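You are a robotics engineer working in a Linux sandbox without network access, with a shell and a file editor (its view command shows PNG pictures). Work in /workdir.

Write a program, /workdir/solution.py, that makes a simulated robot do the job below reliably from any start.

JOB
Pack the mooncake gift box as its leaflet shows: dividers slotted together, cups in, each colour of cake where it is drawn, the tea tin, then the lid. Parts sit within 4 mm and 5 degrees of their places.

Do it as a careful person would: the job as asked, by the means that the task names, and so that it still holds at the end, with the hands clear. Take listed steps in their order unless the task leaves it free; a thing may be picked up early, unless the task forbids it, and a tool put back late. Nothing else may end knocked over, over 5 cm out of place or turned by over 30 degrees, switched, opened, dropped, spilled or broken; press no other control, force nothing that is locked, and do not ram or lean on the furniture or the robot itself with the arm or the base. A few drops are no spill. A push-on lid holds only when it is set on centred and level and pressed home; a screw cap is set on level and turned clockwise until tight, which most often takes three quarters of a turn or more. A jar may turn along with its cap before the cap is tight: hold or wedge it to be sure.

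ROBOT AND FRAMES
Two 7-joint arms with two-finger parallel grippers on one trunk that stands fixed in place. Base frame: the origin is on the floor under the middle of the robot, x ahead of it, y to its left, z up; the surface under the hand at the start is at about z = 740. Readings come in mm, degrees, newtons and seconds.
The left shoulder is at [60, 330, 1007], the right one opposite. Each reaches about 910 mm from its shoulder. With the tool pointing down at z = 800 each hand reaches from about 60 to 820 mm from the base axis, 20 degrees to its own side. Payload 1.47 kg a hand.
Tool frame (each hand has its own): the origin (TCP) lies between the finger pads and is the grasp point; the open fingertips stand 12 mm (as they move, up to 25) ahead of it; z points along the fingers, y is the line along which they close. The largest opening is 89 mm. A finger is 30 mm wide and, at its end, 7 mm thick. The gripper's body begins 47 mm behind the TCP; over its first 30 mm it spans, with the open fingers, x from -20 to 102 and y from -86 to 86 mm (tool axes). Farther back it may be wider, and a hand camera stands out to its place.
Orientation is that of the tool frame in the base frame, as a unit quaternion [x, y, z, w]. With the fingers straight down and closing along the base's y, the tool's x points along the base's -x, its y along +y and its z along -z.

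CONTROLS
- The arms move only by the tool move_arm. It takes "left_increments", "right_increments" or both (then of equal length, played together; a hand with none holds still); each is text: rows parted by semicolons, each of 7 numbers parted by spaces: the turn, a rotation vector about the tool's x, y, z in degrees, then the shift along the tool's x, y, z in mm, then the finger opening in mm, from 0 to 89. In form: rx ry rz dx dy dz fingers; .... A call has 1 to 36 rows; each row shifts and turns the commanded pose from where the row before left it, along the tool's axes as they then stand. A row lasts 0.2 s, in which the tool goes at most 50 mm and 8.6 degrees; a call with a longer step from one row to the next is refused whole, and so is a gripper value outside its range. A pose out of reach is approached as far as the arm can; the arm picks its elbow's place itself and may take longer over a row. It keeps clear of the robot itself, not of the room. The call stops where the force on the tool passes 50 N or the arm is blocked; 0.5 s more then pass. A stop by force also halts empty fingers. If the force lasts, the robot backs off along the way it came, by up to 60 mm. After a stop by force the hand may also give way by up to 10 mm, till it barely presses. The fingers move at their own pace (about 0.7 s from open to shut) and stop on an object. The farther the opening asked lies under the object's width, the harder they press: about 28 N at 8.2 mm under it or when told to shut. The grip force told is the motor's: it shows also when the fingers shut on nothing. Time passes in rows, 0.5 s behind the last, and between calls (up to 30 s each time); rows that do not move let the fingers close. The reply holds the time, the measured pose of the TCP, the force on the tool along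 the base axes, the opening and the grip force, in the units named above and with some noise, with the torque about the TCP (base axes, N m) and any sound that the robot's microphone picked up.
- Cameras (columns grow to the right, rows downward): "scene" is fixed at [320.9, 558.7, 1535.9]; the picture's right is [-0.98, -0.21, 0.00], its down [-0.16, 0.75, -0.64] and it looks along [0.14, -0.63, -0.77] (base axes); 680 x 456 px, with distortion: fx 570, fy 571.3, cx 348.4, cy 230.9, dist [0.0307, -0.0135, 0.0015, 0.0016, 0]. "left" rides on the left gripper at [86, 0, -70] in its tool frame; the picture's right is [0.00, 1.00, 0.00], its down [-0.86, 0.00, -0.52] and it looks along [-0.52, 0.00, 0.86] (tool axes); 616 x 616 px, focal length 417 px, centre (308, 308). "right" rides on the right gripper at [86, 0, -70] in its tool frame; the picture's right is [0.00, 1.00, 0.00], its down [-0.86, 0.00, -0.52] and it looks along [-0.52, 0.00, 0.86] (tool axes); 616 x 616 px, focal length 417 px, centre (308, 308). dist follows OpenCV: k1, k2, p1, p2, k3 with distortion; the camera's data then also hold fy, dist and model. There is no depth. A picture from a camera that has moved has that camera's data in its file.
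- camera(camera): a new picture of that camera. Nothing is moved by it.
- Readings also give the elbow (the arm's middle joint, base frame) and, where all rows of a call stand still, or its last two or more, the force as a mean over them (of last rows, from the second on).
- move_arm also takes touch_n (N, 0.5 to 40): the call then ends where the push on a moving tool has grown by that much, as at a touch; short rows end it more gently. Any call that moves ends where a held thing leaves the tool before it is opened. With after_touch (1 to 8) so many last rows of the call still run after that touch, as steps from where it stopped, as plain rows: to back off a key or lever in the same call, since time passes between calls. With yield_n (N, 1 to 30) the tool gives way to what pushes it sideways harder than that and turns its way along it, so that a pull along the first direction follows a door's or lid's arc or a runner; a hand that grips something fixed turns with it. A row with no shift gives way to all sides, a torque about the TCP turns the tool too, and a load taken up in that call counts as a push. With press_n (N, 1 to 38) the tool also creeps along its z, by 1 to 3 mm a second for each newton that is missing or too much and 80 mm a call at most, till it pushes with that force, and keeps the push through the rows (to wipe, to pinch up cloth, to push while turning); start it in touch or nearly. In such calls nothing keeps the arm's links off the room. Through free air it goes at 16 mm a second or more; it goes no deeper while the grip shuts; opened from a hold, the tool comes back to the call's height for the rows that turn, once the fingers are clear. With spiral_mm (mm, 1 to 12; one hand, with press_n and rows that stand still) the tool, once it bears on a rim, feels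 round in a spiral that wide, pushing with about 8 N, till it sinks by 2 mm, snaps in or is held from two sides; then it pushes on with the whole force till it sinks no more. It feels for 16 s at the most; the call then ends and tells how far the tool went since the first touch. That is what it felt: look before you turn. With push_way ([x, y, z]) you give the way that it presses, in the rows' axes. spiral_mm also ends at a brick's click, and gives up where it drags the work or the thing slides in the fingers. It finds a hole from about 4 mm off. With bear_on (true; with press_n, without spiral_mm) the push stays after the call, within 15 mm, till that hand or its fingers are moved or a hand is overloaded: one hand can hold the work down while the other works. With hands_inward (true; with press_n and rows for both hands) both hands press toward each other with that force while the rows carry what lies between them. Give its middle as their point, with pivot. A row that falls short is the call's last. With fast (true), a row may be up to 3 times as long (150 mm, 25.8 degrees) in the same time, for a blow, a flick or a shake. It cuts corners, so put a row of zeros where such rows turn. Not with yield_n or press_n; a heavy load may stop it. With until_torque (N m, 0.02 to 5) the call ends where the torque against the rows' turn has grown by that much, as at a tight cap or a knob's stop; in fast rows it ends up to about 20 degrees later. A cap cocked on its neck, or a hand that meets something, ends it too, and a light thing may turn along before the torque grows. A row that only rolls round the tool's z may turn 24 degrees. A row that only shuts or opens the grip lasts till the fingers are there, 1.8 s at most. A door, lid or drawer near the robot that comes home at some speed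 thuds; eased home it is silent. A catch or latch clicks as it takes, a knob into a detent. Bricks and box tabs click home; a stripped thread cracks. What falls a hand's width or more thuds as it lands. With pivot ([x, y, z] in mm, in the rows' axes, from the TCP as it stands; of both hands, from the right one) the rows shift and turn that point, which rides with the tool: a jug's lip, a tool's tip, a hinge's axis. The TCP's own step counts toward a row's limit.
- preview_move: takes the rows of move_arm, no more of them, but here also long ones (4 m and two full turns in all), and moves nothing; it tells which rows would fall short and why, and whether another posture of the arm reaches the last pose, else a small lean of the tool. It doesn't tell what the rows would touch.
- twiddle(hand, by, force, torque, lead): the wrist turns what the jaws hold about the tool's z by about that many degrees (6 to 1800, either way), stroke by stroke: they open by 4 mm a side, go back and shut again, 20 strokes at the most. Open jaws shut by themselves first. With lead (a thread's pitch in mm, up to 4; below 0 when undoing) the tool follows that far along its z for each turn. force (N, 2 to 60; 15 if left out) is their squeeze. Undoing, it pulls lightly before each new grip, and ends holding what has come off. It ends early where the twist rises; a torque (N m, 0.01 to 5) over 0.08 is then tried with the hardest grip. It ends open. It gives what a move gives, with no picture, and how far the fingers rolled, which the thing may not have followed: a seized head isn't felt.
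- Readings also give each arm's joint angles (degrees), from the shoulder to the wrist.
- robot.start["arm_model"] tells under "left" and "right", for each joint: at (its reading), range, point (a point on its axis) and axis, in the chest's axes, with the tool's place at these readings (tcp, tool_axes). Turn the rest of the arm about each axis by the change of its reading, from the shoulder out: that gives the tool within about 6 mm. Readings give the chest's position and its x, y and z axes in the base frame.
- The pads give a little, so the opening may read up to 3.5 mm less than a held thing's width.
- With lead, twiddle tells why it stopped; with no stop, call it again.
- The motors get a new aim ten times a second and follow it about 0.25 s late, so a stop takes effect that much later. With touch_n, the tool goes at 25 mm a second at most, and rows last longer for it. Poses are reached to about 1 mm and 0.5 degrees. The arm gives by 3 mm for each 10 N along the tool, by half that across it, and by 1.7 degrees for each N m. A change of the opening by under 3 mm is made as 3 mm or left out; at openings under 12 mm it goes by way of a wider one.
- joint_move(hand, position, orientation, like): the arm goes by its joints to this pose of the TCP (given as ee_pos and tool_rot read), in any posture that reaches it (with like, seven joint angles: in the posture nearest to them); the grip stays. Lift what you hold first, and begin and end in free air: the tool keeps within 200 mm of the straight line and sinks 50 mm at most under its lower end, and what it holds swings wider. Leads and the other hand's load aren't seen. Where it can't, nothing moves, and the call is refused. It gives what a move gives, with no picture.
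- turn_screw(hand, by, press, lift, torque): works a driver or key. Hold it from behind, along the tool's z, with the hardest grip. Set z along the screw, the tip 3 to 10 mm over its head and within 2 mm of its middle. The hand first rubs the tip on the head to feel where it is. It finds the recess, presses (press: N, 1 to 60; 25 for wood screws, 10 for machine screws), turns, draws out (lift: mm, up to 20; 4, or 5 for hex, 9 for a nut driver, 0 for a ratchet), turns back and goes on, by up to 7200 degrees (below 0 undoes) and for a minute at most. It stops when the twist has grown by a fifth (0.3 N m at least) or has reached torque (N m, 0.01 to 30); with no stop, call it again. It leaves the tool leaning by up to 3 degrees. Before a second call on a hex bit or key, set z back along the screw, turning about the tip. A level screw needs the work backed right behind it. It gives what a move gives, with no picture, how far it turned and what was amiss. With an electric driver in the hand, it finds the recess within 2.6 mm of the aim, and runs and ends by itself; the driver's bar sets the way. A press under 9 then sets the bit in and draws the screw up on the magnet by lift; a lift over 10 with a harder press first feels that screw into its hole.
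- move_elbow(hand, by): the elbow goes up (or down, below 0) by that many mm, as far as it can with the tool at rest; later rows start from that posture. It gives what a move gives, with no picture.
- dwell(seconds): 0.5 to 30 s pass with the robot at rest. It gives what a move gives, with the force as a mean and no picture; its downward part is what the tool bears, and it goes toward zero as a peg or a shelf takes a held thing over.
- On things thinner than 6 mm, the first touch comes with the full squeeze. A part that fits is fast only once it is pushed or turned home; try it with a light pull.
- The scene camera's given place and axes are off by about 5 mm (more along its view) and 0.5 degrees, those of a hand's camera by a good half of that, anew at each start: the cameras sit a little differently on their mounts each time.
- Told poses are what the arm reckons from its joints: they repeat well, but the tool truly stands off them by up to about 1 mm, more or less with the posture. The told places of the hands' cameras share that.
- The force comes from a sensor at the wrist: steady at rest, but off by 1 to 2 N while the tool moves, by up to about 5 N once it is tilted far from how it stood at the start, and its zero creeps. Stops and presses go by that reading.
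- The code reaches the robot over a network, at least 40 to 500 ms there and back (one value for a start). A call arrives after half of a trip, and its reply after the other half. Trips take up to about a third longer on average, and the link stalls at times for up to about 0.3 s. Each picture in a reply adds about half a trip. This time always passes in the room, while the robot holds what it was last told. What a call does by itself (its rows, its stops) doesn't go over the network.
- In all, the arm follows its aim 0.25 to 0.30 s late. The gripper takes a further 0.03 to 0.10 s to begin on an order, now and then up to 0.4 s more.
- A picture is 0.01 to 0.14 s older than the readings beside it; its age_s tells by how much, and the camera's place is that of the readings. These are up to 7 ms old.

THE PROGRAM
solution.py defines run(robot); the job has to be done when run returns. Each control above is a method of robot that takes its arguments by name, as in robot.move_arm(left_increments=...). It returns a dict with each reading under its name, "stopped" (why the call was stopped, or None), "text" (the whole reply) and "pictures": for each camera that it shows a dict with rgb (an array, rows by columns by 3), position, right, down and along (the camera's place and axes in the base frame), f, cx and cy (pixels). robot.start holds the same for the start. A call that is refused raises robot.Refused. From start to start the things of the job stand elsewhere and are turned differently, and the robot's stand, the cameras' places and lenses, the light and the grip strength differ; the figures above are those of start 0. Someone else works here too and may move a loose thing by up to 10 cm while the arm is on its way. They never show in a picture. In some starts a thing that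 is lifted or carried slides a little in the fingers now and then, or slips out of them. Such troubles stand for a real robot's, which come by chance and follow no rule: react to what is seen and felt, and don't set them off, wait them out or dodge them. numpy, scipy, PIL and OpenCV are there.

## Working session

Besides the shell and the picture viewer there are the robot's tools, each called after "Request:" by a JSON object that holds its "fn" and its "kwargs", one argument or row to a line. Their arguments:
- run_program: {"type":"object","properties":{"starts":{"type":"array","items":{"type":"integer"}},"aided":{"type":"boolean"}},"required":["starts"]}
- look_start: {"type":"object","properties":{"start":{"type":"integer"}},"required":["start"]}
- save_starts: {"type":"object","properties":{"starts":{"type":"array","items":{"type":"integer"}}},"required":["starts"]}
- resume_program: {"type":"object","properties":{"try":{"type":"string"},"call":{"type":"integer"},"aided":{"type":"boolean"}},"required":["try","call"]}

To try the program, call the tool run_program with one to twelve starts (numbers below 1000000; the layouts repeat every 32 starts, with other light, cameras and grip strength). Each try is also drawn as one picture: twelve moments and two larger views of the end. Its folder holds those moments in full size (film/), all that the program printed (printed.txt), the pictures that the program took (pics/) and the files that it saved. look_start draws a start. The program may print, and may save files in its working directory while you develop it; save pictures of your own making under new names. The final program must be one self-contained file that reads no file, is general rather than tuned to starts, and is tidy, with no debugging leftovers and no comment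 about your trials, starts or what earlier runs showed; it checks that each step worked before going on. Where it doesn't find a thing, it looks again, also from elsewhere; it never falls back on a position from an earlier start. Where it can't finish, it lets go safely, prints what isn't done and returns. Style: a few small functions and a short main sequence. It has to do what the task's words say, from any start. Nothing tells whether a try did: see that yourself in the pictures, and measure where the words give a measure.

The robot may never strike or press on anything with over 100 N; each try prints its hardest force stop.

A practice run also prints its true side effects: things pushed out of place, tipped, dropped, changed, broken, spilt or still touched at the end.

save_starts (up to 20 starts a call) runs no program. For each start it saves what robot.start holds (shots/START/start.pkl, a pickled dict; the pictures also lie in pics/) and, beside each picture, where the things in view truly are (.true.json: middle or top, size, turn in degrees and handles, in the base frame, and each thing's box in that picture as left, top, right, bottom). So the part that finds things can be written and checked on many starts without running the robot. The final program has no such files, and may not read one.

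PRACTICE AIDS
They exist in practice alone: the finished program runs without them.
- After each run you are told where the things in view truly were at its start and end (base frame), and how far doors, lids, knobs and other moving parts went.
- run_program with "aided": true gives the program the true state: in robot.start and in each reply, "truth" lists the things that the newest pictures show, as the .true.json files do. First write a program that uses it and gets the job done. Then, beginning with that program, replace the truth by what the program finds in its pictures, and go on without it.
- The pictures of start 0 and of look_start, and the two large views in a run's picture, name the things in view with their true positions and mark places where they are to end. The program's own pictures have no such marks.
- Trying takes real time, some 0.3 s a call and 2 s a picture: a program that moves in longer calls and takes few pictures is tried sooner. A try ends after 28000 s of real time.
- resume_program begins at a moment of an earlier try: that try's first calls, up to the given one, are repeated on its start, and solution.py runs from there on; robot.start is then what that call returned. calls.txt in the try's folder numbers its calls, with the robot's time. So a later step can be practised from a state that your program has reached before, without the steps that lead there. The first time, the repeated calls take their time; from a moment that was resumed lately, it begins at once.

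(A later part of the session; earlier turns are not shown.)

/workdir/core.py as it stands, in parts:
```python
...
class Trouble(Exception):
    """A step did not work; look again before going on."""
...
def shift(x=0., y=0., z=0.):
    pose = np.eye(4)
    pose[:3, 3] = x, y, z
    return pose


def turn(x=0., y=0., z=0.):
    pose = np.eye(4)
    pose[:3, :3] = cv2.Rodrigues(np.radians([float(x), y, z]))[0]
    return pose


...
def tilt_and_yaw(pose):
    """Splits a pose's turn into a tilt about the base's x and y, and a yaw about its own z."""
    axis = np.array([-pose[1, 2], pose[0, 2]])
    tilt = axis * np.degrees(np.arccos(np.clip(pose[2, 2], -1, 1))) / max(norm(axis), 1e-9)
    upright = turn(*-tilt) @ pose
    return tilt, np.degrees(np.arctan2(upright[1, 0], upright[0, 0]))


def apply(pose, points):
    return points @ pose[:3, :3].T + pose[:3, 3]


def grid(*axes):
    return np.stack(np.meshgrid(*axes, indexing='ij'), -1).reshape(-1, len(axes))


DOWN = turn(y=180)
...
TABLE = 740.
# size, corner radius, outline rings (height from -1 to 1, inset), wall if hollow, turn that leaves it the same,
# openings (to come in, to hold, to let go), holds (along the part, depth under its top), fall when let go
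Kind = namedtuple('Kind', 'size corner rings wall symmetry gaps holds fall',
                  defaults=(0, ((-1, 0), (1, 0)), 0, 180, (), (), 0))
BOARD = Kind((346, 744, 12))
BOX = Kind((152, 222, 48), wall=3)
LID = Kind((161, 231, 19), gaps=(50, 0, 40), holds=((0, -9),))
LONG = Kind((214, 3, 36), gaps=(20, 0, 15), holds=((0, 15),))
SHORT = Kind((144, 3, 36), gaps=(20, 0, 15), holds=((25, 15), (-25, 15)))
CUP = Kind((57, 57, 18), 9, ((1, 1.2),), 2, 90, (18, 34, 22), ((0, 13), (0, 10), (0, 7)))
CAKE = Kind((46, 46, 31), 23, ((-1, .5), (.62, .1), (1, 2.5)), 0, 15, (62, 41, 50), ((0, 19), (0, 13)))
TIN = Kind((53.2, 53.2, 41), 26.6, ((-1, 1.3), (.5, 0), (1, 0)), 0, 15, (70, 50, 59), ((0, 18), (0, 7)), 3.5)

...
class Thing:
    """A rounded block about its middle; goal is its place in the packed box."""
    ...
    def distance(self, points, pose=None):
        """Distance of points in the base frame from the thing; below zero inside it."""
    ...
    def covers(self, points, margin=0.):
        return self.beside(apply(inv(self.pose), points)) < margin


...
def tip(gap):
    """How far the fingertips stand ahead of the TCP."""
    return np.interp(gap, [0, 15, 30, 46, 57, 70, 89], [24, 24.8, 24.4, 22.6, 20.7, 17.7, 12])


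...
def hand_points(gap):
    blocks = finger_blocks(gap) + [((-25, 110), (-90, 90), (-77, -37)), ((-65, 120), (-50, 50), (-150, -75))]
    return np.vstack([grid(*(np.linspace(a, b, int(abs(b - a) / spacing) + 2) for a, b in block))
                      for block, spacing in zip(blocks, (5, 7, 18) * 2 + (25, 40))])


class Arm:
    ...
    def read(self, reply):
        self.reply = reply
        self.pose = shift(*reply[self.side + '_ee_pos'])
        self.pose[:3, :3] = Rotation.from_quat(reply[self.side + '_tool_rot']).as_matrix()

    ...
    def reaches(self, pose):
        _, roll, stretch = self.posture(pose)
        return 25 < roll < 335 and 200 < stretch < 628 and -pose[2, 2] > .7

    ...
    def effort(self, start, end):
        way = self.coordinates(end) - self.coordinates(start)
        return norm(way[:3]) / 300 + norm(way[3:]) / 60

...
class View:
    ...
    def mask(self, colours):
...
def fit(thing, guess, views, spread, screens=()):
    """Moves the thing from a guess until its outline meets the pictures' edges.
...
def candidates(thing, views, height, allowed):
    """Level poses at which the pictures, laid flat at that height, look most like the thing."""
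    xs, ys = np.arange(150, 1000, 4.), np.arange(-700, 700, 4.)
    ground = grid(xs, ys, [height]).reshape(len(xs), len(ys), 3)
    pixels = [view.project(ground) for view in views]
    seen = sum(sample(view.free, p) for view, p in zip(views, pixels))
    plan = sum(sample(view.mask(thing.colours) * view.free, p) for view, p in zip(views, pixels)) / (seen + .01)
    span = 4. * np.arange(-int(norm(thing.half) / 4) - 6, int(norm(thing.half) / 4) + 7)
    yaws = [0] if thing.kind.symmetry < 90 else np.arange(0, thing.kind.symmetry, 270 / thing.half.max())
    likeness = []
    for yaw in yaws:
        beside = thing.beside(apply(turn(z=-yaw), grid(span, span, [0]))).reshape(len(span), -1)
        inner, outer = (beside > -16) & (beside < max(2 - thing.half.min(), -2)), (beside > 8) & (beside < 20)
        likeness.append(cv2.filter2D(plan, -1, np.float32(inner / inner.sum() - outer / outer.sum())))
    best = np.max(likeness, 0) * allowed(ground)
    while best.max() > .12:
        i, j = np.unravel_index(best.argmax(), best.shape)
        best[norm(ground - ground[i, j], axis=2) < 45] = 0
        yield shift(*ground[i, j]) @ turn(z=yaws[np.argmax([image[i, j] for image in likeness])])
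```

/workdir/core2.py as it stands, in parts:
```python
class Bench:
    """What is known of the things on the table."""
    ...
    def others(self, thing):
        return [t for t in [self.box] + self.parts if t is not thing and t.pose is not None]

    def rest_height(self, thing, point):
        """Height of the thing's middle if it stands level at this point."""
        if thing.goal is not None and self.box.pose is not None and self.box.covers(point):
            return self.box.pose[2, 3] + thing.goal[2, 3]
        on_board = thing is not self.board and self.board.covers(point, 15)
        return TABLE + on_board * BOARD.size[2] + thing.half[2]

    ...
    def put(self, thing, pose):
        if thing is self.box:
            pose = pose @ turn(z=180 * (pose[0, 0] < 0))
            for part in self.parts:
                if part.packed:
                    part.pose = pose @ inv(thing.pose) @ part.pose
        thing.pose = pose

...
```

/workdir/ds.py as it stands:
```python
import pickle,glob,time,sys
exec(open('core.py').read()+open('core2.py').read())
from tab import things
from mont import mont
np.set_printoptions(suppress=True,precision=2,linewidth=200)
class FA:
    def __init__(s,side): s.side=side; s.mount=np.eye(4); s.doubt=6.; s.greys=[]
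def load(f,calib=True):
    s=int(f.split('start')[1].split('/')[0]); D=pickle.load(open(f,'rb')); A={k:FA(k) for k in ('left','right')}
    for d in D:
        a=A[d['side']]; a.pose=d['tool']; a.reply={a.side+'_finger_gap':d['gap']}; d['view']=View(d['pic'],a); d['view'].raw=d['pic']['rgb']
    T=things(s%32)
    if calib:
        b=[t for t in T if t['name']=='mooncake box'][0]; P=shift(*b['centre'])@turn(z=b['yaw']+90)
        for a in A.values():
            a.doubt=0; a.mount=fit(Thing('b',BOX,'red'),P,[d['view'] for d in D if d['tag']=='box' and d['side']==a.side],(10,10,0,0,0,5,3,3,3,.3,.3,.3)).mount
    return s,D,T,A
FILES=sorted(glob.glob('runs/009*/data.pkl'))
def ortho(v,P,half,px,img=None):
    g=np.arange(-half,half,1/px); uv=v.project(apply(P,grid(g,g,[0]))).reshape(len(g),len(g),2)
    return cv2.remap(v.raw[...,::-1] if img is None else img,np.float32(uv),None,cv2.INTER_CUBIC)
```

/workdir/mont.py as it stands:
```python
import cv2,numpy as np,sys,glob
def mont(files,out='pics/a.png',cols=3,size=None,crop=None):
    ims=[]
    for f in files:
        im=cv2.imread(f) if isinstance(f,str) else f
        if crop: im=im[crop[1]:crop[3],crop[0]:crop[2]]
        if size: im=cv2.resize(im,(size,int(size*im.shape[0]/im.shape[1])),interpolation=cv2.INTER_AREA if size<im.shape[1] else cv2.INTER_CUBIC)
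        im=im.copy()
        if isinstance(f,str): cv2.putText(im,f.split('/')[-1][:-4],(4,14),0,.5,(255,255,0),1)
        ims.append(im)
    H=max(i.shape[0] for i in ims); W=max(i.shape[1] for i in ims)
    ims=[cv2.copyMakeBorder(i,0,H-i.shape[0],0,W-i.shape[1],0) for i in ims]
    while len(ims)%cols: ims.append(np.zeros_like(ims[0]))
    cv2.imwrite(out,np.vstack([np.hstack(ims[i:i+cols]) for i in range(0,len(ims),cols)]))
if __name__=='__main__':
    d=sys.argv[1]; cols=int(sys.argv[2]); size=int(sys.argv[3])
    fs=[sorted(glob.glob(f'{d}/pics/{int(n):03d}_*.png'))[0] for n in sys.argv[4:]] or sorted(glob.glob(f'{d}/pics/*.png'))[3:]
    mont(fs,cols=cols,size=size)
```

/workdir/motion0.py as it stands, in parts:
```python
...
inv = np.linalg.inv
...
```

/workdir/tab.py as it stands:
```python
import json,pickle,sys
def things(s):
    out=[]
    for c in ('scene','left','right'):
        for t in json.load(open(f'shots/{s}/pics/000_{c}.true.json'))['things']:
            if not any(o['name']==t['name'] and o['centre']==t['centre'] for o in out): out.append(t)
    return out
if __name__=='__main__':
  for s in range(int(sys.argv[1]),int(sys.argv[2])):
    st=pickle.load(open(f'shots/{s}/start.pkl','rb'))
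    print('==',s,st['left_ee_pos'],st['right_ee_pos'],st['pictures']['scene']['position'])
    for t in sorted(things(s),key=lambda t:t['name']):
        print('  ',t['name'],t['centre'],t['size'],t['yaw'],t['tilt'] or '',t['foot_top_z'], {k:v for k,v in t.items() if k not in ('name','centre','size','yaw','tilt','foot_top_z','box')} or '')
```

```bash
cd /workdir && cat > t7.py <<'E'
from ds import *
DS=[load(f) for f in FILES]
def ev(kind,name,cols,survey=False):
    R=[]
    for s,D,T,A in DS:
        for a,b in zip(D[12::2],D[13::2]):
            n,c,_=a['tag']; t=[t for t in T if t['centre']==c][0]
            if n!=name: continue
            V=[d['view'] for d in D[:4]] if survey else [a['view'],b['view']]
            col=cols or (max(['yellow','green','pink','purple','white'],key=lambda k:ortho(a['view'],shift(*c),15,1,a['view'].mask((k,))).mean()),)
            th=Thing('c',kind,*col); sp=20*(kind.symmetry>=90)
            L=shift(c[0]+2,c[1]-2,752+th.half[2])@turn(z=t['yaw']+3)
            f0=fit(th,L,V,(10,10,0,0,0,sp))
            f1=max((fit(th,L@turn(*l),V,(10,10,10,12,12,sp)) for l in ((0,0),(25,0),(-25,0),(0,25),(0,-25))),key=lambda f:f.score)
            R.append((t['tilt'],f0.score,f1.score,norm(tilt_and_yaw(f1.pose)[0]),*(f1.pose[:3,3]-c),norm((f0.pose[:3,3]-c)[:2])))
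    R=np.array(R); F=R[R[:,0]==0]; N=R[R[:,0]>0]
    print(kind.rings,'survey' if survey else '','\n  level: score',F[:,1].mean().round(2),F[:,1].min().round(2),'ratio',np.sort(F[:,2]/F[:,1])[-4:],'tilt',np.sort(F[:,3])[-4:].round(),'dz',F[:,6].mean().round(1),F[:,6].std().round(1),'xy',F[:,7].mean().round(2))
    print('  lean: score',N[:,2].min().round(2),'ratio',np.sort(N[:,2]/N[:,1])[:5],'tilt err',(N[:,3]-N[:,0]).round(),'err',norm(N[:,4:7],axis=1).round(1))
if __name__=='__main__':
  for rings in (((1,1.2),),((-1,2.2),(1,1.2)),((-1,3.2),(1,1.2)),((-1,4.5),(1,1.2)),((-1,3.2),(1,.9))):
    for sv in (0,1): ev(CUP._replace(rings=rings),'cake cup',('black',),sv)
  ev(CAKE,'mooncake',None); ev(TIN,'tea tin',('yellow','teal','sheen'))
E
python3 t7.py
```

```text
((1, 1.2),)  
  level: score 0.8 0.68 ratio [1.08 1.08 1.1  1.17] tilt [ 5.  6.  6. 11.] dz -0.4 1.0 xy 0.85
  lean: score 0.68 ratio [1.42 1.56 1.6  2.02] tilt err [ 2.  0. -1. -0.] err [3.3 0.5 1.5 0.4]
((1, 1.2),) survey 
  level: score 0.57 0.42 ratio [1.18 1.3  1.3  1.32] tilt [20. 22. 24. 24.] dz 0.3 3.2 xy 1.52
  lean: score 0.58 ratio [1.1  1.35 1.38 1.57] tilt err [ 1.  3. -0.  2.] err [1.4 0.7 0.9 0.6]
((-1, 2.2), (1, 1.2))  
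  level: score 0.8 0.68 ratio [1.1  1.11 1.12 1.12] tilt [4. 5. 5. 7.] dz -0.4 1.1 xy 0.82
  lean: score 0.67 ratio [1.33 1.5  1.61 1.87] tilt err [ 2.  2.  0. -2.] err [2.8 3.2 2.1 1.4]
((-1, 2.2), (1, 1.2)) survey 
  level: score 0.81 0.68 ratio [1.03 1.03 1.03 1.03] tilt [2. 2. 2. 3.] dz 0.1 0.7 xy 1.4
  lean: score 0.59 ratio [1.16 1.2  1.52 1.55] tilt err [1. 8. 2. 2.] err [3.4 3.1 0.7 0.4]
((-1, 3.2), (1, 1.2))  
  level: score 0.79 0.64 ratio [1.07 1.07 1.09 1.17] tilt [ 4.  6.  6. 11.] dz -0.2 0.9 xy 0.85
  lean: score 0.69 ratio [1.41 1.45 1.51 1.94] tilt err [ 1.  1. -1. -1.] err [3.6 3.4 1.5 0.6]
((-1, 3.2), (1, 1.2)) survey 
  level: score 0.8 0.66 ratio [1.06 1.06 1.07 1.08] tilt [2. 3. 3. 4.] dz -0.4 0.6 xy 1.66
  lean: score 0.57 ratio [1.1  1.19 1.43 1.51] tilt err [-15.   8.   0.   1.] err [2.9 3.5 0.5 0.2]
((-1, 4.5), (1, 1.2))  
  level: score 0.79 0.67 ratio [1.07 1.08 1.09 1.17] tilt [ 5.  6.  6. 11.] dz -0.4 1.0 xy 0.85
  lean: score 0.62 ratio [1.41 1.44 1.54 1.57] tilt err [-0. -0. -1. -1.] err [5.  5.1 1.5 0.5]
((-1, 4.5), (1, 1.2)) survey 
  level: score 0.75 0.62 ratio [1.11 1.13 1.15 1.19] tilt [3. 4. 4. 4.] dz -1.0 0.6 xy 1.88
  lean: score 0.57 ratio [1.07 1.12 1.23 1.5 ] tilt err [ 1.  9. -1. -0.] err [2.7 3.9 0.9 0.7]
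((-1, 3.2), (1, 0.9))  
  level: score 0.72 0.58 ratio [1.28 1.3  1.33 1.34] tilt [ 4.  6.  7. 11.] dz -1.5 1.1 xy 0.86
  lean: score 0.71 ratio [1.51 1.53 1.69 1.98] tilt err [ 1.  1. -2. -0.] err [3.3 3.2 2.6 1.4]
((-1, 3.2), (1, 0.9)) survey 
  level: score 0.8 0.65 ratio [1.07 1.08 1.08 1.1 ] tilt [2. 2. 2. 3.] dz -0.6 0.6 xy 1.8
  lean: score 0.59 ratio [1.15 1.24 1.49 1.53] tilt err [-14.   8.   1.   1.] err [2.6 3.5 0.8 0.7]
((-1, 0.5), (0.62, 0.1), (1, 2.5))  
  level: score 0.81 0.68 ratio [1.03 1.03 1.03 1.03] tilt [3. 3. 3. 3.] dz 0.5 0.4 xy 0.76
  lean: score 0.64 ratio [1.92 1.98 2.06 2.13 2.15] tilt err [ 0.  1.  2.  0.  2.  2.  1.  0.  2. -1.  1.] err [0.4 0.9 1.  0.7 1.  0.3 1.  1.2 0.3 0.9 0.5]
((-1, 1.3), (0.5, 0), (1, 0))  
  level: score 0.87 0.81 ratio [1.02 1.02 1.03 1.07] tilt [1. 1. 1. 1.] dz 0.5 0.5 xy 0.85
  lean: score 0.9 ratio [3.44] tilt err [0.] err [1.6]
```

```bash
cd /workdir && python3 - <<'E'
s=open('core.py').read()
s=s.replace("Kind((57, 57, 18), 9, ((1, 1.2),), 2, 90, (18, 34, 22), ((0, 13), (0, 10), (0, 7)))","Kind((57, 57, 18), 9, ((-1, 2.2), (1, 1.2)), 2, 90, (18, 34, 22), ((0, 11.5, 0),))")
s=s.replace("LID = Kind((161, 231, 19), gaps=(50, 0, 40), holds=((0, -9),))","LID = Kind((161, 231, 19), symmetry=360, gaps=(50, 0, 40), holds=[(0, -9, spin) for spin in (0, 90, 180, 270)])")
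s=s.replace("holds=((0, 15),))","holds=((0, 15, 0),))").replace("holds=((25, 15), (-25, 15)))","holds=((25, 15, 0), (-25, 15, 0)))")
s=s.replace("0, 15, (62, 41, 50), ((0, 19), (0, 13)))","0, 22.5, (62, 41, 50), ((0, 19, 0), (0, 13.5, 0)))")
s=s.replace("0, 15, (70, 50, 59), ((0, 18), (0, 7)), 3.5)","0, 22.5, (70, 50, 59), ((0, 18, 0), (0, 7, 0)), 3.5)")
s=s.replace("holds (along the part, depth under its top)","holds (along it, depth under its top, spin)")
s=s.replace("np.arange(0, thing.kind.symmetry, 270","np.arange(0, min(thing.kind.symmetry, 180), 270")
open('core.py','w').write(s)
s=open('core2.py').read()
s=s.replace("1.12","1.2")
s=s.replace("""        if thing is self.box:
            pose = pose @ turn(z=180 * (pose[0, 0] < 0))
""","""        if thing.kind in (BOX, LID) and pose[0, 0] < 0:
            pose = pose @ turn(z=180)
        if thing is self.box:
""")
s+='''
    def clearance(self, points, part=None):
        """How near a hand's points come to the things, the table, and the leaflet behind the board."""
        x, _, z = apply(inv(self.board.pose), points).T
        room = min(points[:, 2].min() - TABLE, (self.board.half[0] + 35 + .45 * z - x).min())
        low = points[points[:, 2] < TABLE + 110]
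        for thing in self.others(part):
            near = low[norm(low - thing.pose[:3, 3], axis=1) < norm(thing.half) + 10]
            room = min(room, thing.distance(near).min(initial=10))
        return room

    def free_spots(self, part):
        """Level poses on the board with room around them, nearest to the box first."""
        points = apply(self.board.pose, grid(np.arange(-135, 136, 45), np.arange(-315, 46, 45), [6 + part.half[2]]))
        points = points[~np.any([t.covers(points, 55) for t in self.others(part)], axis=0)]
        return [shift(*p) for p in sorted(points, key=lambda p: norm(p - self.box.pose[:3, 3]))]


# ---------------------------------------------------------------- planning

HOVER = shift(z=75)  # of a part, along its own axis
PEEK = shift(18)     # of the tool, so that its camera sees the near end of a divider
Plan = namedtuple('Plan', 'cost arm hold start end')


def holds(part, lean):
    """Poses of the tool in the part's frame; a leaning fingertip's corner stays above the part's base."""
    for (along, depth, spin), sign in product(part.kind.holds, {np.sign(lean), -np.sign(lean)}):
        depth = min(depth, part.kind.size[2] - 5 - 15 * np.sin(np.radians(lean)))
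        yield depth, (turn(z=spin) @ shift(along, 0, part.half[2] - depth) @ turn(y=sign * lean) @ DOWN
                      @ shift(z=-tip(part.kind.gaps[1])))


def stances(bench, arms, part, pose, hold, gap, margin):
    """The turns of a part's pose at which an arm can come down with this hold, and the room it has."""
    points = hand_points(gap)
    for spin in np.arange(0, 360, part.kind.symmetry):
        turned = pose @ turn(z=spin)
        able = [arm for arm in arms if arm.reaches(turned @ hold) and arm.reaches(turned @ HOVER @ hold @ PEEK)]
        if able:
            way = np.vstack([apply(turned @ shift(z=z) @ hold, points) for z in (0, 10, 25, 50)])
            room = bench.clearance(way, part)
            if room > margin:
                yield from ((arm, turned, min(room, margin + 4) - margin) for arm in able)


def plan_move(bench, arms, part, start, end):
    """The best way for one arm to take a part from start to end, leaning as little as it can; or None."""
    come_in, _, let_go = part.kind.gaps
    for lean in (0, 15, 30):
        plans = []
        for depth, hold in holds(part, lean):
            ends = list(stances(bench, arms, part, end @ shift(z=part.kind.fall), hold, let_go, .5))
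            starts = stances(bench, arms, part, start, hold, come_in, 2) if ends else ()
            for arm, a, room in starts:
                cost = arm.effort(arm.pose, a @ hold) + 2 * arm.parked - room - depth / 5
                plans += [Plan(cost + arm.effort(a @ hold, b @ hold) / 2 - 3 * room, arm, hold, a, b)
                          for other, b, room in ends if other is arm]
        if plans:
            return min(plans, key=lambda plan: plan.cost)


def plan_step(bench, arms, part):
    """A move to the part's place or, if no one hold serves both ends, to a spot where it is taken anew."""
    goal = bench.goal(part)
    plan = plan_move(bench, arms, part, part.pose, goal)
    for spot in [] if plan or part.half.max() > 50 else bench.free_spots(part)[:10]:
        plan = plan_move(bench, arms, part, spot, goal) and plan_move(bench, arms, part, part.pose, spot)
        if plan:
            break
    if not plan:
        raise Trouble(f'no hand can get at the {part.name}')
    return plan


def viewpoint(bench, arm, thing, yaw):
    """A pose near this yaw from which the arm's camera looks down on all of the thing."""
    offset = shift(-55, -45, -125) if thing.half.max() < 50 else shift(25, -50, -200)
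    for away, lean in sorted(product(range(-180, 180, 20), (0, 15, -15, 30, -30)), key=lambda c: abs(c[0]) + 3 * abs(c[1])):
        pose = shift(*thing.pose[:3, 3]) @ turn(z=yaw + away) @ turn(y=lean) @ DOWN @ offset
        if arm.reaches(pose) and bench.clearance(apply(pose, hand_points(89))) > 9:
            return pose
    raise Trouble(f'the {thing.name} is out of reach')
'''
s=s.replace('''    def rest_height''','''    def goal(self, part):
        return self.box.pose @ part.goal

    def rest_height''')
open('core2.py','w').write(s)
E
cat > t8.py <<'E'
from ds import *
seen=set()
def world(s):
    T=things(s); B=Bench(); b=[t for t in T if t['name']=='mooncake box'][0]
    B.box.pose=shift(*b['centre'])@turn(z=b['yaw']+90); B.board.pose=B.box.pose@shift(55,0,-30)
    pool={k:[t for t in T if t['name']==n] for k,n in ((id(LONG),'long divider'),(id(SHORT),'short divider'),(id(CUP),'cake cup'),(id(CAKE),'mooncake'),(id(TIN),'tea tin'),(id(LID),'mooncake box lid'))}
    rng=np.random.default_rng(s)
    for p in B.parts:
        L=pool[id(p.kind)]
        if not L: continue
        t=L.pop(rng.integers(len(L))); c=np.array(t['centre'],float)
        if p.kind is LID: p.pose=shift(*c[:2],761.5)@turn(z=t['yaw']+90); continue
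        q=apply(inv(B.board.pose),c); d=np.abs(q[:2])-B.board.half[:2]; k=d.argmax(); o=np.zeros(3); o[k]=np.sign(q[k]); o=B.board.pose[:3,:3]@o
        p.pose=shift(*c)@turn(*np.cross([0,0,1],o)*t['tilt'])@turn(z=t['yaw'])
    return B
class R: pass
if __name__=='__main__':
  for s in range(int(sys.argv[1]),int(sys.argv[2])):
    r=R(); r.start=pickle.load(open(f'shots/{s}/start.pkl','rb')); arms=[Arm(r,'left'),Arm(r,'right')]
    for a in arms: a.pose=a.rest; a.parked=True
    B=world(s); out=[]; t0=time.time()
    for p in B.parts:
        if p.pose is None: out.append('?'); continue
        txt=''
        for k in range(3):
            try: pl=plan_step(B,arms,p)
            except Trouble: txt+='FAIL'+str(apply(inv(B.box.pose),p.pose[:3,3]).round())+str(p.pose[:3,3])+str(norm(tilt_and_yaw(p.pose)[0]).round()); break
            lean=norm(tilt_and_yaw(pl.hold@DOWN)[0]); txt+=pl.arm.side[0].upper()+(f'{lean:.0f}' if lean>1 else '')
            try: viewpoint(B,pl.arm,p,tilt_and_yaw(pl.start@pl.hold@DOWN)[1])
            except Trouble: txt+='(noview)'
            for a in arms: a.pose=a.rest; a.parked=True
            pl.arm.pose=pl.end@HOVER@pl.hold; pl.arm.parked=False; p.pose=pl.end@shift(z=-p.kind.fall)
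            if norm(p.pose[:3,3]-B.goal(p)[:3,3])<1: break
            txt+='>'
        p.pose=B.goal(p); p.packed=True; out.append(txt)
    print(s,' '.join(out[:3]),'|',' '.join(out[3:8]),'|',' '.join(out[8:13]),'|',' '.join(out[13:]),round(time.time()-t0),flush=True)
E
export OMP_NUM_THREADS=1; python3 t8.py 0 16 > /tmp/a.txt & python3 t8.py 16 32 > /tmp/b.txt; wait; cat /tmp/a.txt /tmp/b.txt
```

```text
0 L L L | R R R R R | R L R R R | R L 1
1 L L L | R30 R R L R15 | R R R R R15>R | R L 2
2 L L L | R R15 R R R | R15>R R R R R15>R | R L 2
3 L L L | R R R FAIL[ 234. -271.  -18.][ 725. -397.  758.]16.0 R | R R L15>R R R | R L 2
4 L L L | R30 R15 R30 R15 L15 | R R FAIL[ -37. -359.   -9.][ 580. -353.  767.]0.0 R R | R L 4
5 L L L | FAIL[ 224. -352.  -15.][ 803. -311.  761.]18.0 L R R15 R15 | R R R R R | R L 1
6 L L L | R FAIL[ 233. -354.  -17.][ 696. -379.  759.]18.0 R R30 R | R L R R R | R L 1
7 L L L | R R R R L | R R R L FAIL[ 233. -267.  -12.][ 777. -242.  764.]30.0 | R L 4
8 L L L | R15 R15 R15 R R | R R R R R | R L 1
9 L L L | R R30 L L R | R R R R R | R L 1
10 L L L | FAIL[ 237. -370.  -17.][ 763. -296.  759.]20.0 L L R R | R R R L L | L L 1
11 R R R | R30 R15 R15 R R | R R R R15>R R | R L15 1
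12 L L L | R R15 R FAIL[143.  67. -15.][681.  18. 761.]0.0 R | R R R R R | R L 1
13 L L L | R15 R R L R15 | R R R R R | R L 1
14 L L L | R R R15 L FAIL[ 228. -327.  -16.][ 729. -347.  760.]18.0 | R R R R R | R L 1
15 L L L | R R R R R | L R R R R | L L 1
16 L L L | R R R R L | R R R R R | R L 1
17 L L L | R L L R R | R R R R R | R L 1
18 L L L | L L R R R | R R R R R | L L 1
19 L L L | R30 L R15 L R15 | R R L15>L R R | R L 1
20 L L L | L R R R L | R R R R R | R L 1
21 L L L | R R R R R15 | R R R R L | R L 1
22 L L L | L FAIL[ 234. -362.  -18.][ 681. -303.  758.]16.0 L R R | R R R R R | R L 1
23 L L L | R R15 R R15 R15 | R R R R L | R L 1
24 L L L | R15 R15 R R R | R R R R R | R L 1
25 L L L | L R R R R | R R R R R | R L 1
26 L L L | R R R R R | R R R R R | R L 1
27 L L L | R R30 R15 R15 R | R R R R R | R L 1
28 L L L | R R15 R R R15 | R R R R R | L L15 1
29 L L L | L FAIL[ 229. -264.  -16.][ 722. -209.  760.]16.0 L L R | R R R R R | R L 1
30 L L L | R R15 R R15 R | R R R R R | R L 1
31 L L L | L L L R R | R FAIL[ 233. -348.  -12.][ 754. -260.  764.]32.0 R R R | R L 4
```

```bash
cd /workdir && python3 - <<'E'
import glob
for f in sorted(glob.glob('runs/009*/printed.txt')):
    for l in open(f):
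        if 'leaflet' in l: print(l[:700])
E
```

```text
(no output)
```

```bash
cd /workdir && cat leaf0.py | head -30; python3 - <<'E'
from ds import *
names=set()
for f in FILES:
    D=pickle.load(open(f,'rb'))
    for d in D:
        for t in d['truth']:
            if t['name'] not in names: names.add(t['name']); print(t)
for s in range(32):
    for t in things(s):
        if t['name'] not in names: names.add(t['name']); print(s,t)
# plan views of the area behind the board, at table height
ims=[]
for f in FILES:
    s,D,T,A=load(f); b=[t for t in T if t['name']=='mooncake box'][0]; P=shift(*b['centre'][:2],740)@turn(z=b['yaw']+90)@shift(200,0,0)
    for i in (1,2):
        im=ortho(D[i]['view'],P,420,.55)
        for x in (228,270,300): im[int((x-200+420)*.55),::4]=(0,255,255)
        for y in (-372,-200,0,200,372): im[::4,int((y+420)*.55)]=(0,255,255)
        ims.append(im)
mont(ims,cols=4)
E
```

```text
from tab import *
import numpy as np, cv2
from lib0 import rz
def proj(pic,P):
    d=np.asarray(P,float)-pic['position']; z=d@pic['along']; x=d@pic['right']/z; y=d@pic['down']/z
    return np.stack([x*pic['f']+pic['cx'],y*pic.get('fy',pic['f'])+pic['cy']],-1)
ims=[]
for s in range(32):
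    T=things(s); st=pickle.load(open(f'shots/{s}/start.pkl','rb'))
    b=[t for t in T if t['name']=='mooncake box'][0]; Y=rz(b['yaw']+90); B=np.array(b['centre'])
    u,v=np.meshgrid(np.linspace(200,-240,440),np.linspace(90,-110,200))
    c=B+Y@[378,-26,97]; up=Y@[np.cos(np.radians(55)),0,np.sin(np.radians(55))]
    P=c+u[...,None]*Y[:,1]+v[...,None]*up
    pic=st['pictures']['scene']; m=proj(pic,P).astype(np.float32)
    im=cv2.remap(pic['rgb'],m[...,0],m[...,1],cv2.INTER_CUBIC)[...,::-1].copy()
    cv2.putText(im,str(s),(5,20),0,.7,(255,0,0),2); ims.append(im)
cv2.imwrite('pics/a.png',np.vstack([np.hstack(ims[i*4:i*4+4]) for i in range(8)]))
{'name': 'long divider', 'centre': [617.0, 91.0, 770.0], 'size': [214.0, 3.0, 36.0], 'yaw': -95.0, 'tilt': 0, 'foot_top_z': [752.0, 788.0]}
{'name': 'short divider', 'centre': [528.0, 99.0, 770.0], 'size': [144.0, 3.0, 36.0], 'yaw': -95.0, 'tilt': 0, 'foot_top_z': [752.0, 788.0]}
{'name': 'cake cup', 'centre': [769.0, -120.0, 761.0], 'size': [57.0, 57.0, 18.0], 'yaw': 62.0, 'tilt': 0, 'foot_top_z': [752.0, 770.0]}
{'name': 'mooncake', 'centre': [616.0, -502.0, 767.0], 'size': [46.0, 46.0, 31.0], 'yaw': 61.0, 'tilt': 0, 'foot_top_z': [752.0, 783.0]}
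{'name': 'tea tin', 'centre': [467.0, -434.0, 772.0], 'size': [54.0, 54.0, 41.0], 'yaw': 12.0, 'tilt': 0, 'foot_top_z': [752.0, 793.0]}
{'name': 'mooncake box lid', 'centre': [740.0, 64.0, 774.0], 'size': [231.0, 161.0, 44.0], 'yaw': -95.0, 'tilt': 0, 'foot_top_z': [752.0, 796.0]}
{'name': 'folded staff t-shirt', 'centre': [718.0, 624.0, 769.0], 'size': [286.0, 372.0, 20.0], 'yaw': -94.0, 'tilt': 0, 'foot_top_z': [760.0, 779.0]}
{'name': 'mooncake box', 'centre': [589.0, -158.0, 776.0], 'size': [222.0, 152.0, 48.0], 'yaw': -95.0, 'tilt': 0, 'foot_top_z': [752.0, 800.0]}
{'name': 'mooncake board', 'centre': [643.0, -163.0, 751.0], 'size': [740.0, 340.0, 22.0], 'yaw': -95.0, 'tilt': 0, 'foot_top_z': [740.0, 762.0]}
{'name': 'staff t-shirt', 'centre': [734.0, 539.0, 784.0], 'corners': [[825.0, 443.0, 742.0], [793.0, 618.0, 801.0], [639.0, 604.0, 743.0], [680.0, 387.0, 747.0]], 'top_z': 884.0, 'own_corners': [[641.0, 524.0, 744.0], [744.0, 559.0, 742.0], [662.0, 405.0, 752.0], [661.0, 594.0, 741.0]], 'lies_open': 0.12, 'neck': [847.0, 514.0, 745.0]}
{'name': 'mooncake leaflet', 'centre': [950.0, 90.0, 873.0], 'size': [420.0, 193.0, 265.0], 'yaw': -93.0, 'tilt': 0, 'foot_top_z': [740.0, 1005.0]}
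```

View /workdir/pics/a.png

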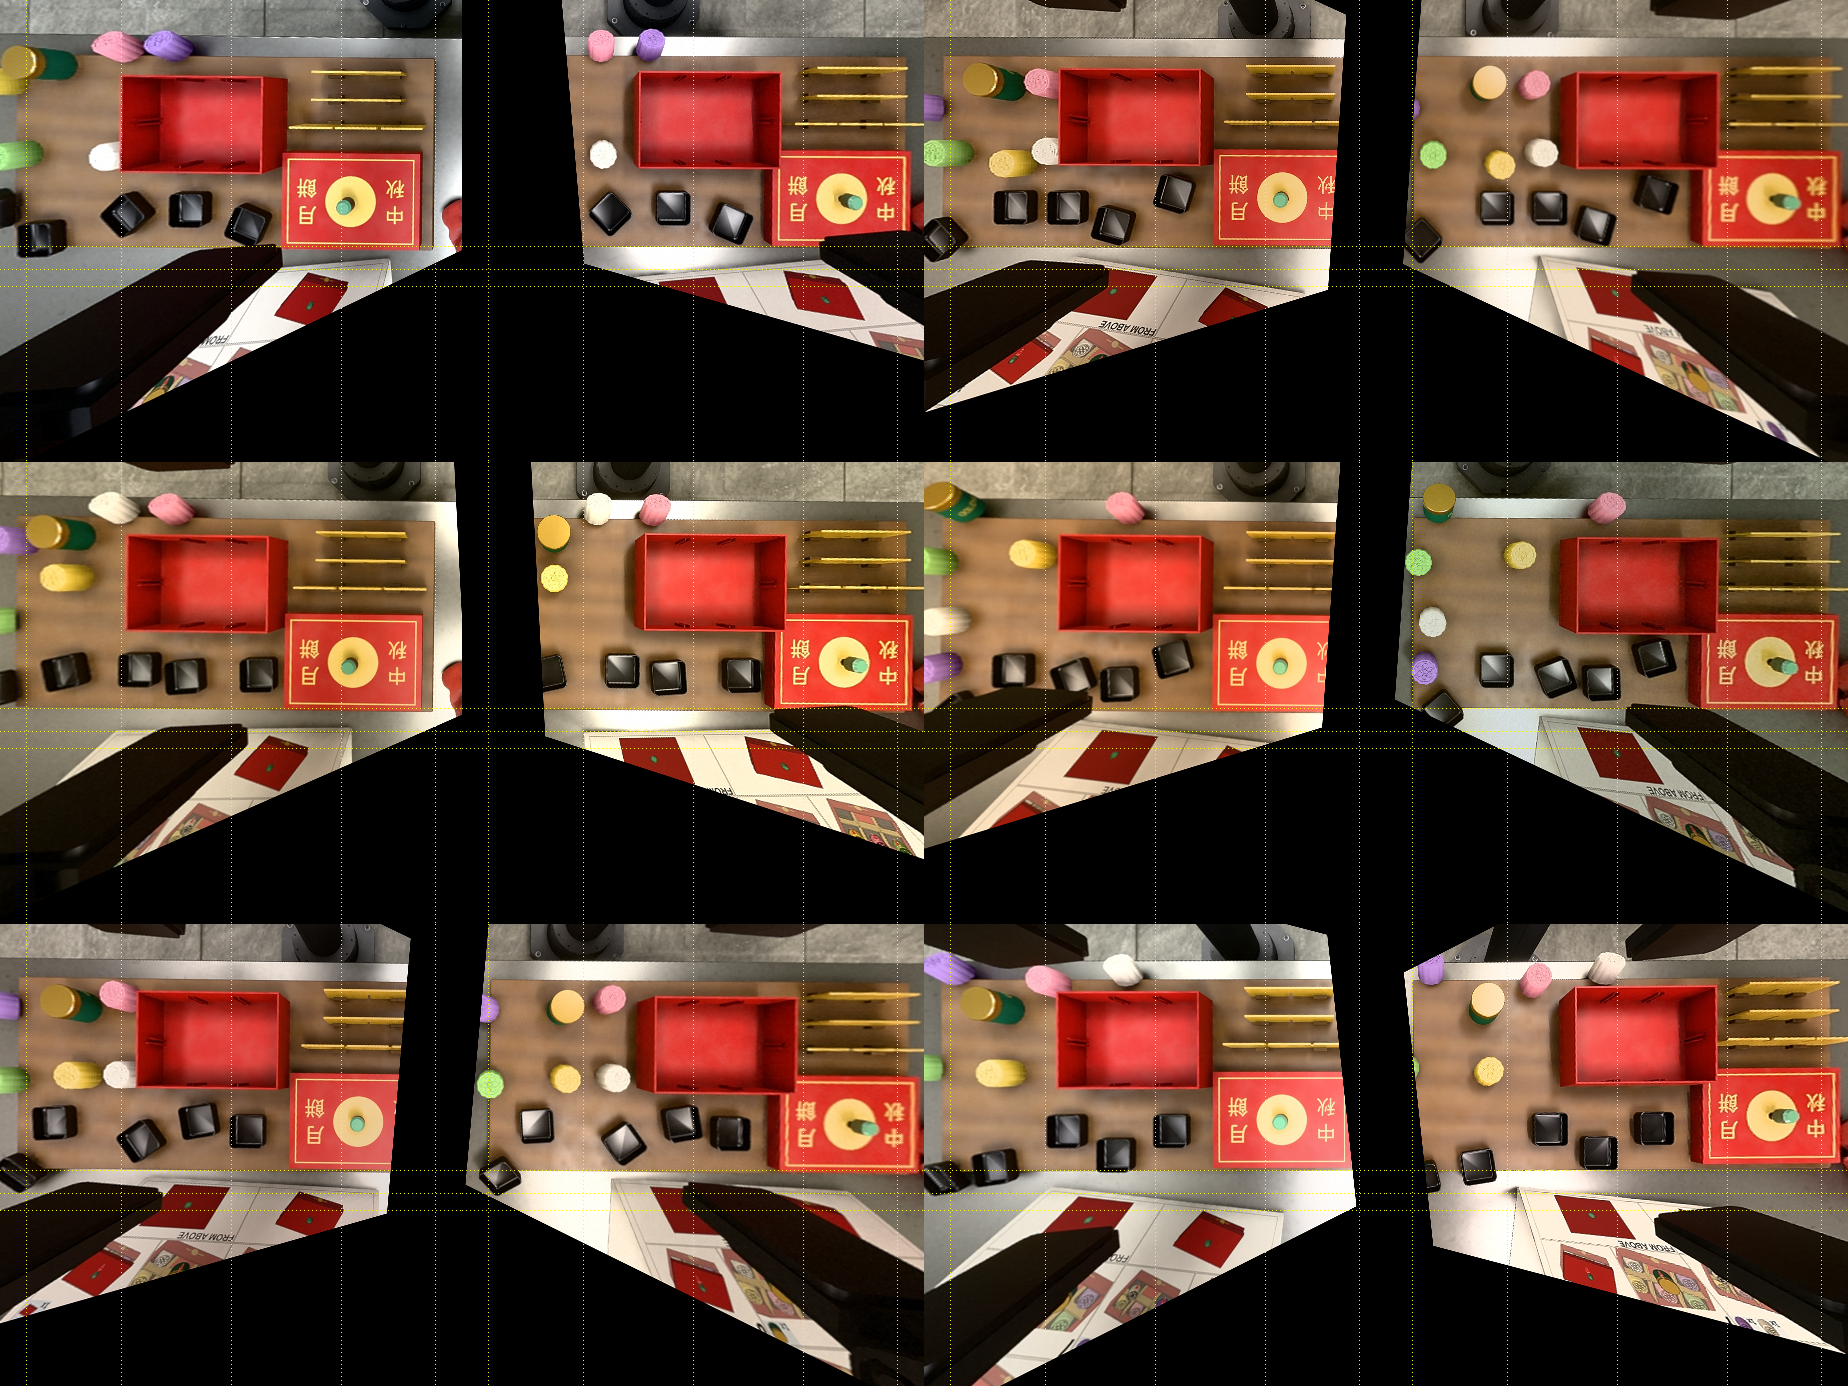

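```bash
cd /workdir && python3 - <<'E'
from ds import *
ims=[]
for s in range(32):
    T=things(s); st=pickle.load(open(f'shots/{s}/start.pkl','rb')); pic=st['pictures']['scene']
    b=[t for t in T if t['name']=='mooncake box'][0]; P=shift(*b['centre'][:2],740)@turn(z=b['yaw']+90)
    xs,ys=np.arange(150,420,1/.55),np.arange(-420,420,1/.55)
    d=apply(P,grid(xs,ys,[0]))-pic['position']; z=d@pic['along']; x=d@pic['right']/z; y=d@pic['down']/z
    uv=cv2.projectPoints(np.c_[x,y,np.ones_like(x)],np.zeros(3),np.zeros(3),np.array([[pic['f'],0,pic['cx']],[0,pic.get('fy',pic['f']),pic['cy']],[0,0,1]]),np.array(pic.get('dist',np.zeros(5)),float))[0].reshape(len(xs),len(ys),2)
    im=cv2.remap(pic['rgb'][...,::-1],np.float32(uv),None,cv2.INTER_CUBIC)
    for x in (240,): im[int((x-150)*.55),::4]=(0,255,255)
    for y in (-300,-250,-200,200,300): im[::4,int((y+420)*.55)]=(0,255,255)
    cv2.putText(im,str(s),(5,140),0,.6,(255,0,0),2); ims.append(im)
mont(ims,cols=4)
E
```

```text
(no output)
```

View /workdir/pics/a.png

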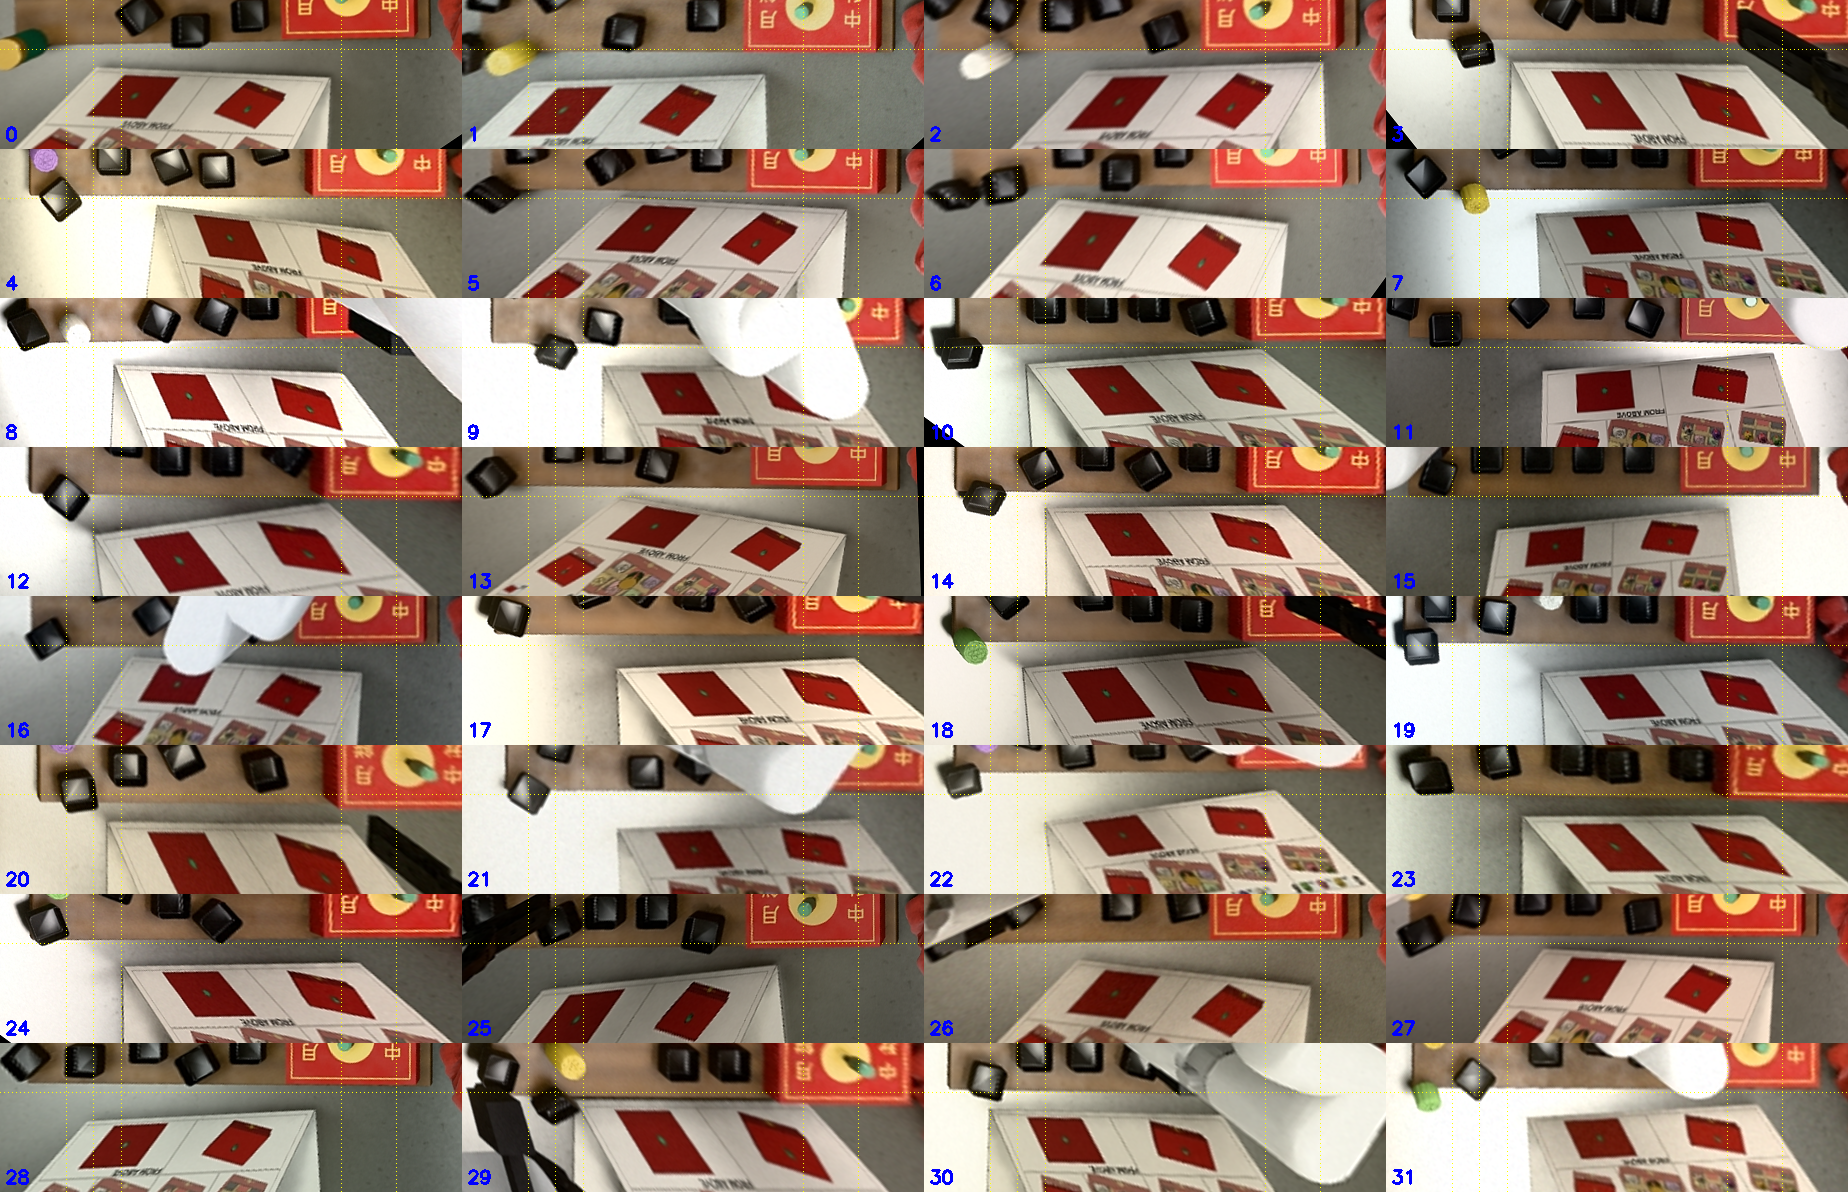

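```bash
cd /workdir && sed -i 's/BOARD = Kind((346, 744, 12))/BOARD = Kind((340, 740, 12))/' core.py && cat > t9.py <<'E'
from t8 import *
for s,c in ((3,(725,-397)),(4,(580,-353)),(5,(803,-311)),(6,(696,-379)),(7,(777,-242)),(10,(763,-296)),(12,(681,18)),(14,(729,-347)),(22,(681,-303)),(29,(722,-209)),(31,(754,-260)),(1,None),(2,None)):
    r=R(); r.start=pickle.load(open(f'shots/{s}/start.pkl','rb')); arms=[Arm(r,'left'),Arm(r,'right')]
    B=world(s); p=min(B.parts,key=lambda p:norm(p.pose[:2,3]-c)) if c else max(B.parts,key=lambda p:norm(tilt_and_yaw(p.pose)[0])*(p.pose[0,3]>650))
    print(s,p.name,apply(inv(B.box.pose),p.pose[:3,3]).round(),tilt_and_yaw(p.pose),'goal',B.goal(p)[:3,3])
    for lean in (0,15,30,45):
        out=[]
        for depth,hold in holds(p,lean):
            for spin in np.arange(0,360,p.kind.symmetry):
                t=p.pose@turn(z=spin)
                for a in arms:
                    if a.reaches(t@hold) and a.reaches(t@HOVER@hold@PEEK):
                        way=np.vstack([apply(t@shift(z=z)@hold,hand_points(p.kind.gaps[0])) for z in (0,10,25,50)])
                        x,y,z=apply(inv(B.box.pose),way).T
                        out.append((round((240+.7*(z+36)-x).min()),round(min(o.distance(way).min() for o in B.others(p))),round(norm(tilt_and_yaw(t@hold@DOWN)[0])),a.side[0]))
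        print('   ',lean,sorted([o for o in out if o[1]>2])[::-1][:3],len(out))
E
python3 t9.py
```

```text
3 cup for the white cake [ 234. -271.  -18.] (array([ 0.56, 15.99]), np.float64(14.999999999999996)) goal [ 461.23 -189.66  765.  ]
    0 [] 0
    15 [] 0
    30 [(-39, 43, 15, 'r')] 1
    45 [(1, 37, 30, 'r')] 3
4 green cake [ -37. -359.   -9.] (array([-0.,  0.]), np.float64(108.0)) goal [624.07  83.42 773.5 ]
    0 [(265, 31, 0, 'r'), (261, 27, 0, 'r'), (250, 31, 0, 'r')] 26
    15 [(271, 12, 15, 'r'), (269, 19, 15, 'r'), (268, 6, 15, 'r')] 54
    30 [(288, 32, 30, 'r'), (285, 27, 30, 'r'), (285, 23, 30, 'r')] 56
    45 [(293, 8, 45, 'r'), (292, 6, 45, 'r'), (290, 9, 45, 'r')] 52
5 cup for the yellow cake [ 224. -352.  -15.] (array([-1.57, 17.93]), np.float64(-138.0)) goal [592.47 -49.48 765.  ]
    0 [] 0
    15 [] 0
    30 [] 0
    45 [] 1
6 cup for the pink cake [ 233. -354.  -17.] (array([ 1.88, 17.9 ]), np.float64(-85.0)) goal [538.05  -6.89 765.  ]
    0 [] 0
    15 [(-73, 31, 4, 'r')] 1
    30 [(-35, 32, 13, 'r')] 1
    45 [(6, 28, 28, 'r')] 1
7 purple cake [ 233. -267.  -12.] (array([-2.61, 29.89]), np.float64(-14.999999999999998)) goal [478.53  73.48 773.5 ]
    0 [] 0
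    15 [] 0
    30 [] 0
    45 [] 0
10 cup for the yellow cake [ 237. -370.  -17.] (array([-1.05, 19.97]), np.float64(-173.0)) goal [548.02  -9.95 765.  ]
    0 [] 0
    15 [] 0
    30 [] 0
    45 [(7, 49, 25, 'r')] 1
12 cup for the white cake [143.  67. -15.] (array([-0.,  0.]), np.float64(57.00000000000001)) goal [ 508.62 -130.85  765.  ]
    0 [] 1
    15 [] 7
    30 [] 7
    45 [] 7
14 cup for the purple cake [ 228. -327.  -16.] (array([ 1.88, 17.9 ]), np.float64(70.0)) goal [506.58  78.49 765.  ]
    0 [] 0
    15 [] 0
    30 [(-34, 28, 13, 'r')] 1
    45 [(6, 20, 28, 'r')] 1
22 cup for the pink cake [ 234. -362.  -18.] (array([ 0.28, 16.  ]), np.float64(-164.0)) goal [490.24  62.35 765.  ]
    0 [] 0
    15 [(-77, 36, 5, 'r')] 1
    30 [(-39, 28, 15, 'r'), (-57, 6, 29, 'r'), (-59, 23, 29, 'r')] 3
    45 [(0, 20, 30, 'r'), (-54, 16, 43, 'r')] 3
29 cup for the pink cake [ 229. -264.  -16.] (array([ 0.56, 15.99]), np.float64(48.00000000000001)) goal [539.23  61.7  765.  ]
    0 [] 0
    15 [] 0
    30 [(-15, 20, 20, 'r'), (-29, 4, 23, 'r'), (-55, 37, 20, 'r')] 4
    45 [(-6, 5, 34, 'r'), (-22, 29, 34, 'r'), (-30, 21, 36, 'r')] 4
31 pink cake [ 233. -348.  -12.] (array([-3.34, 31.82]), np.float64(22.999999999999996)) goal [523.05  65.89 773.5 ]
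    0 [] 0
    15 [] 0
    30 [] 0
    45 [(-6, 12, 21, 'r'), (-6, 10, 21, 'r'), (-22, 15, 13, 'r')] 4
1 cup for the yellow cake [ 220. -382.  -18.] (array([17.,  0.]), np.float64(80.0)) goal [580.25 -65.   765.  ]
    0 [] 0
    15 [(-4, 32, 20, 'r')] 1
    30 [(25, 29, 31, 'r')] 1
    45 [(32, 25, 45, 'r')] 1
2 long divider [  4. 250.  -6.] (array([-0.,  0.]), np.float64(-90.0)) goal [ 538. -100.  774.]
    0 [(201, 21, 0, 'r'), (201, 21, 0, 'r'), (201, 21, 0, 'l')] 4
    15 [(197, 19, 15, 'r'), (197, 19, 15, 'l'), (197, 19, 15, 'l')] 6
    30 [(192, 12, 30, 'r'), (192, 12, 30, 'l'), (192, 12, 30, 'l')] 6
    45 [(185, 3, 45, 'r'), (185, 3, 45, 'l'), (185, 3, 45, 'l')] 6
```

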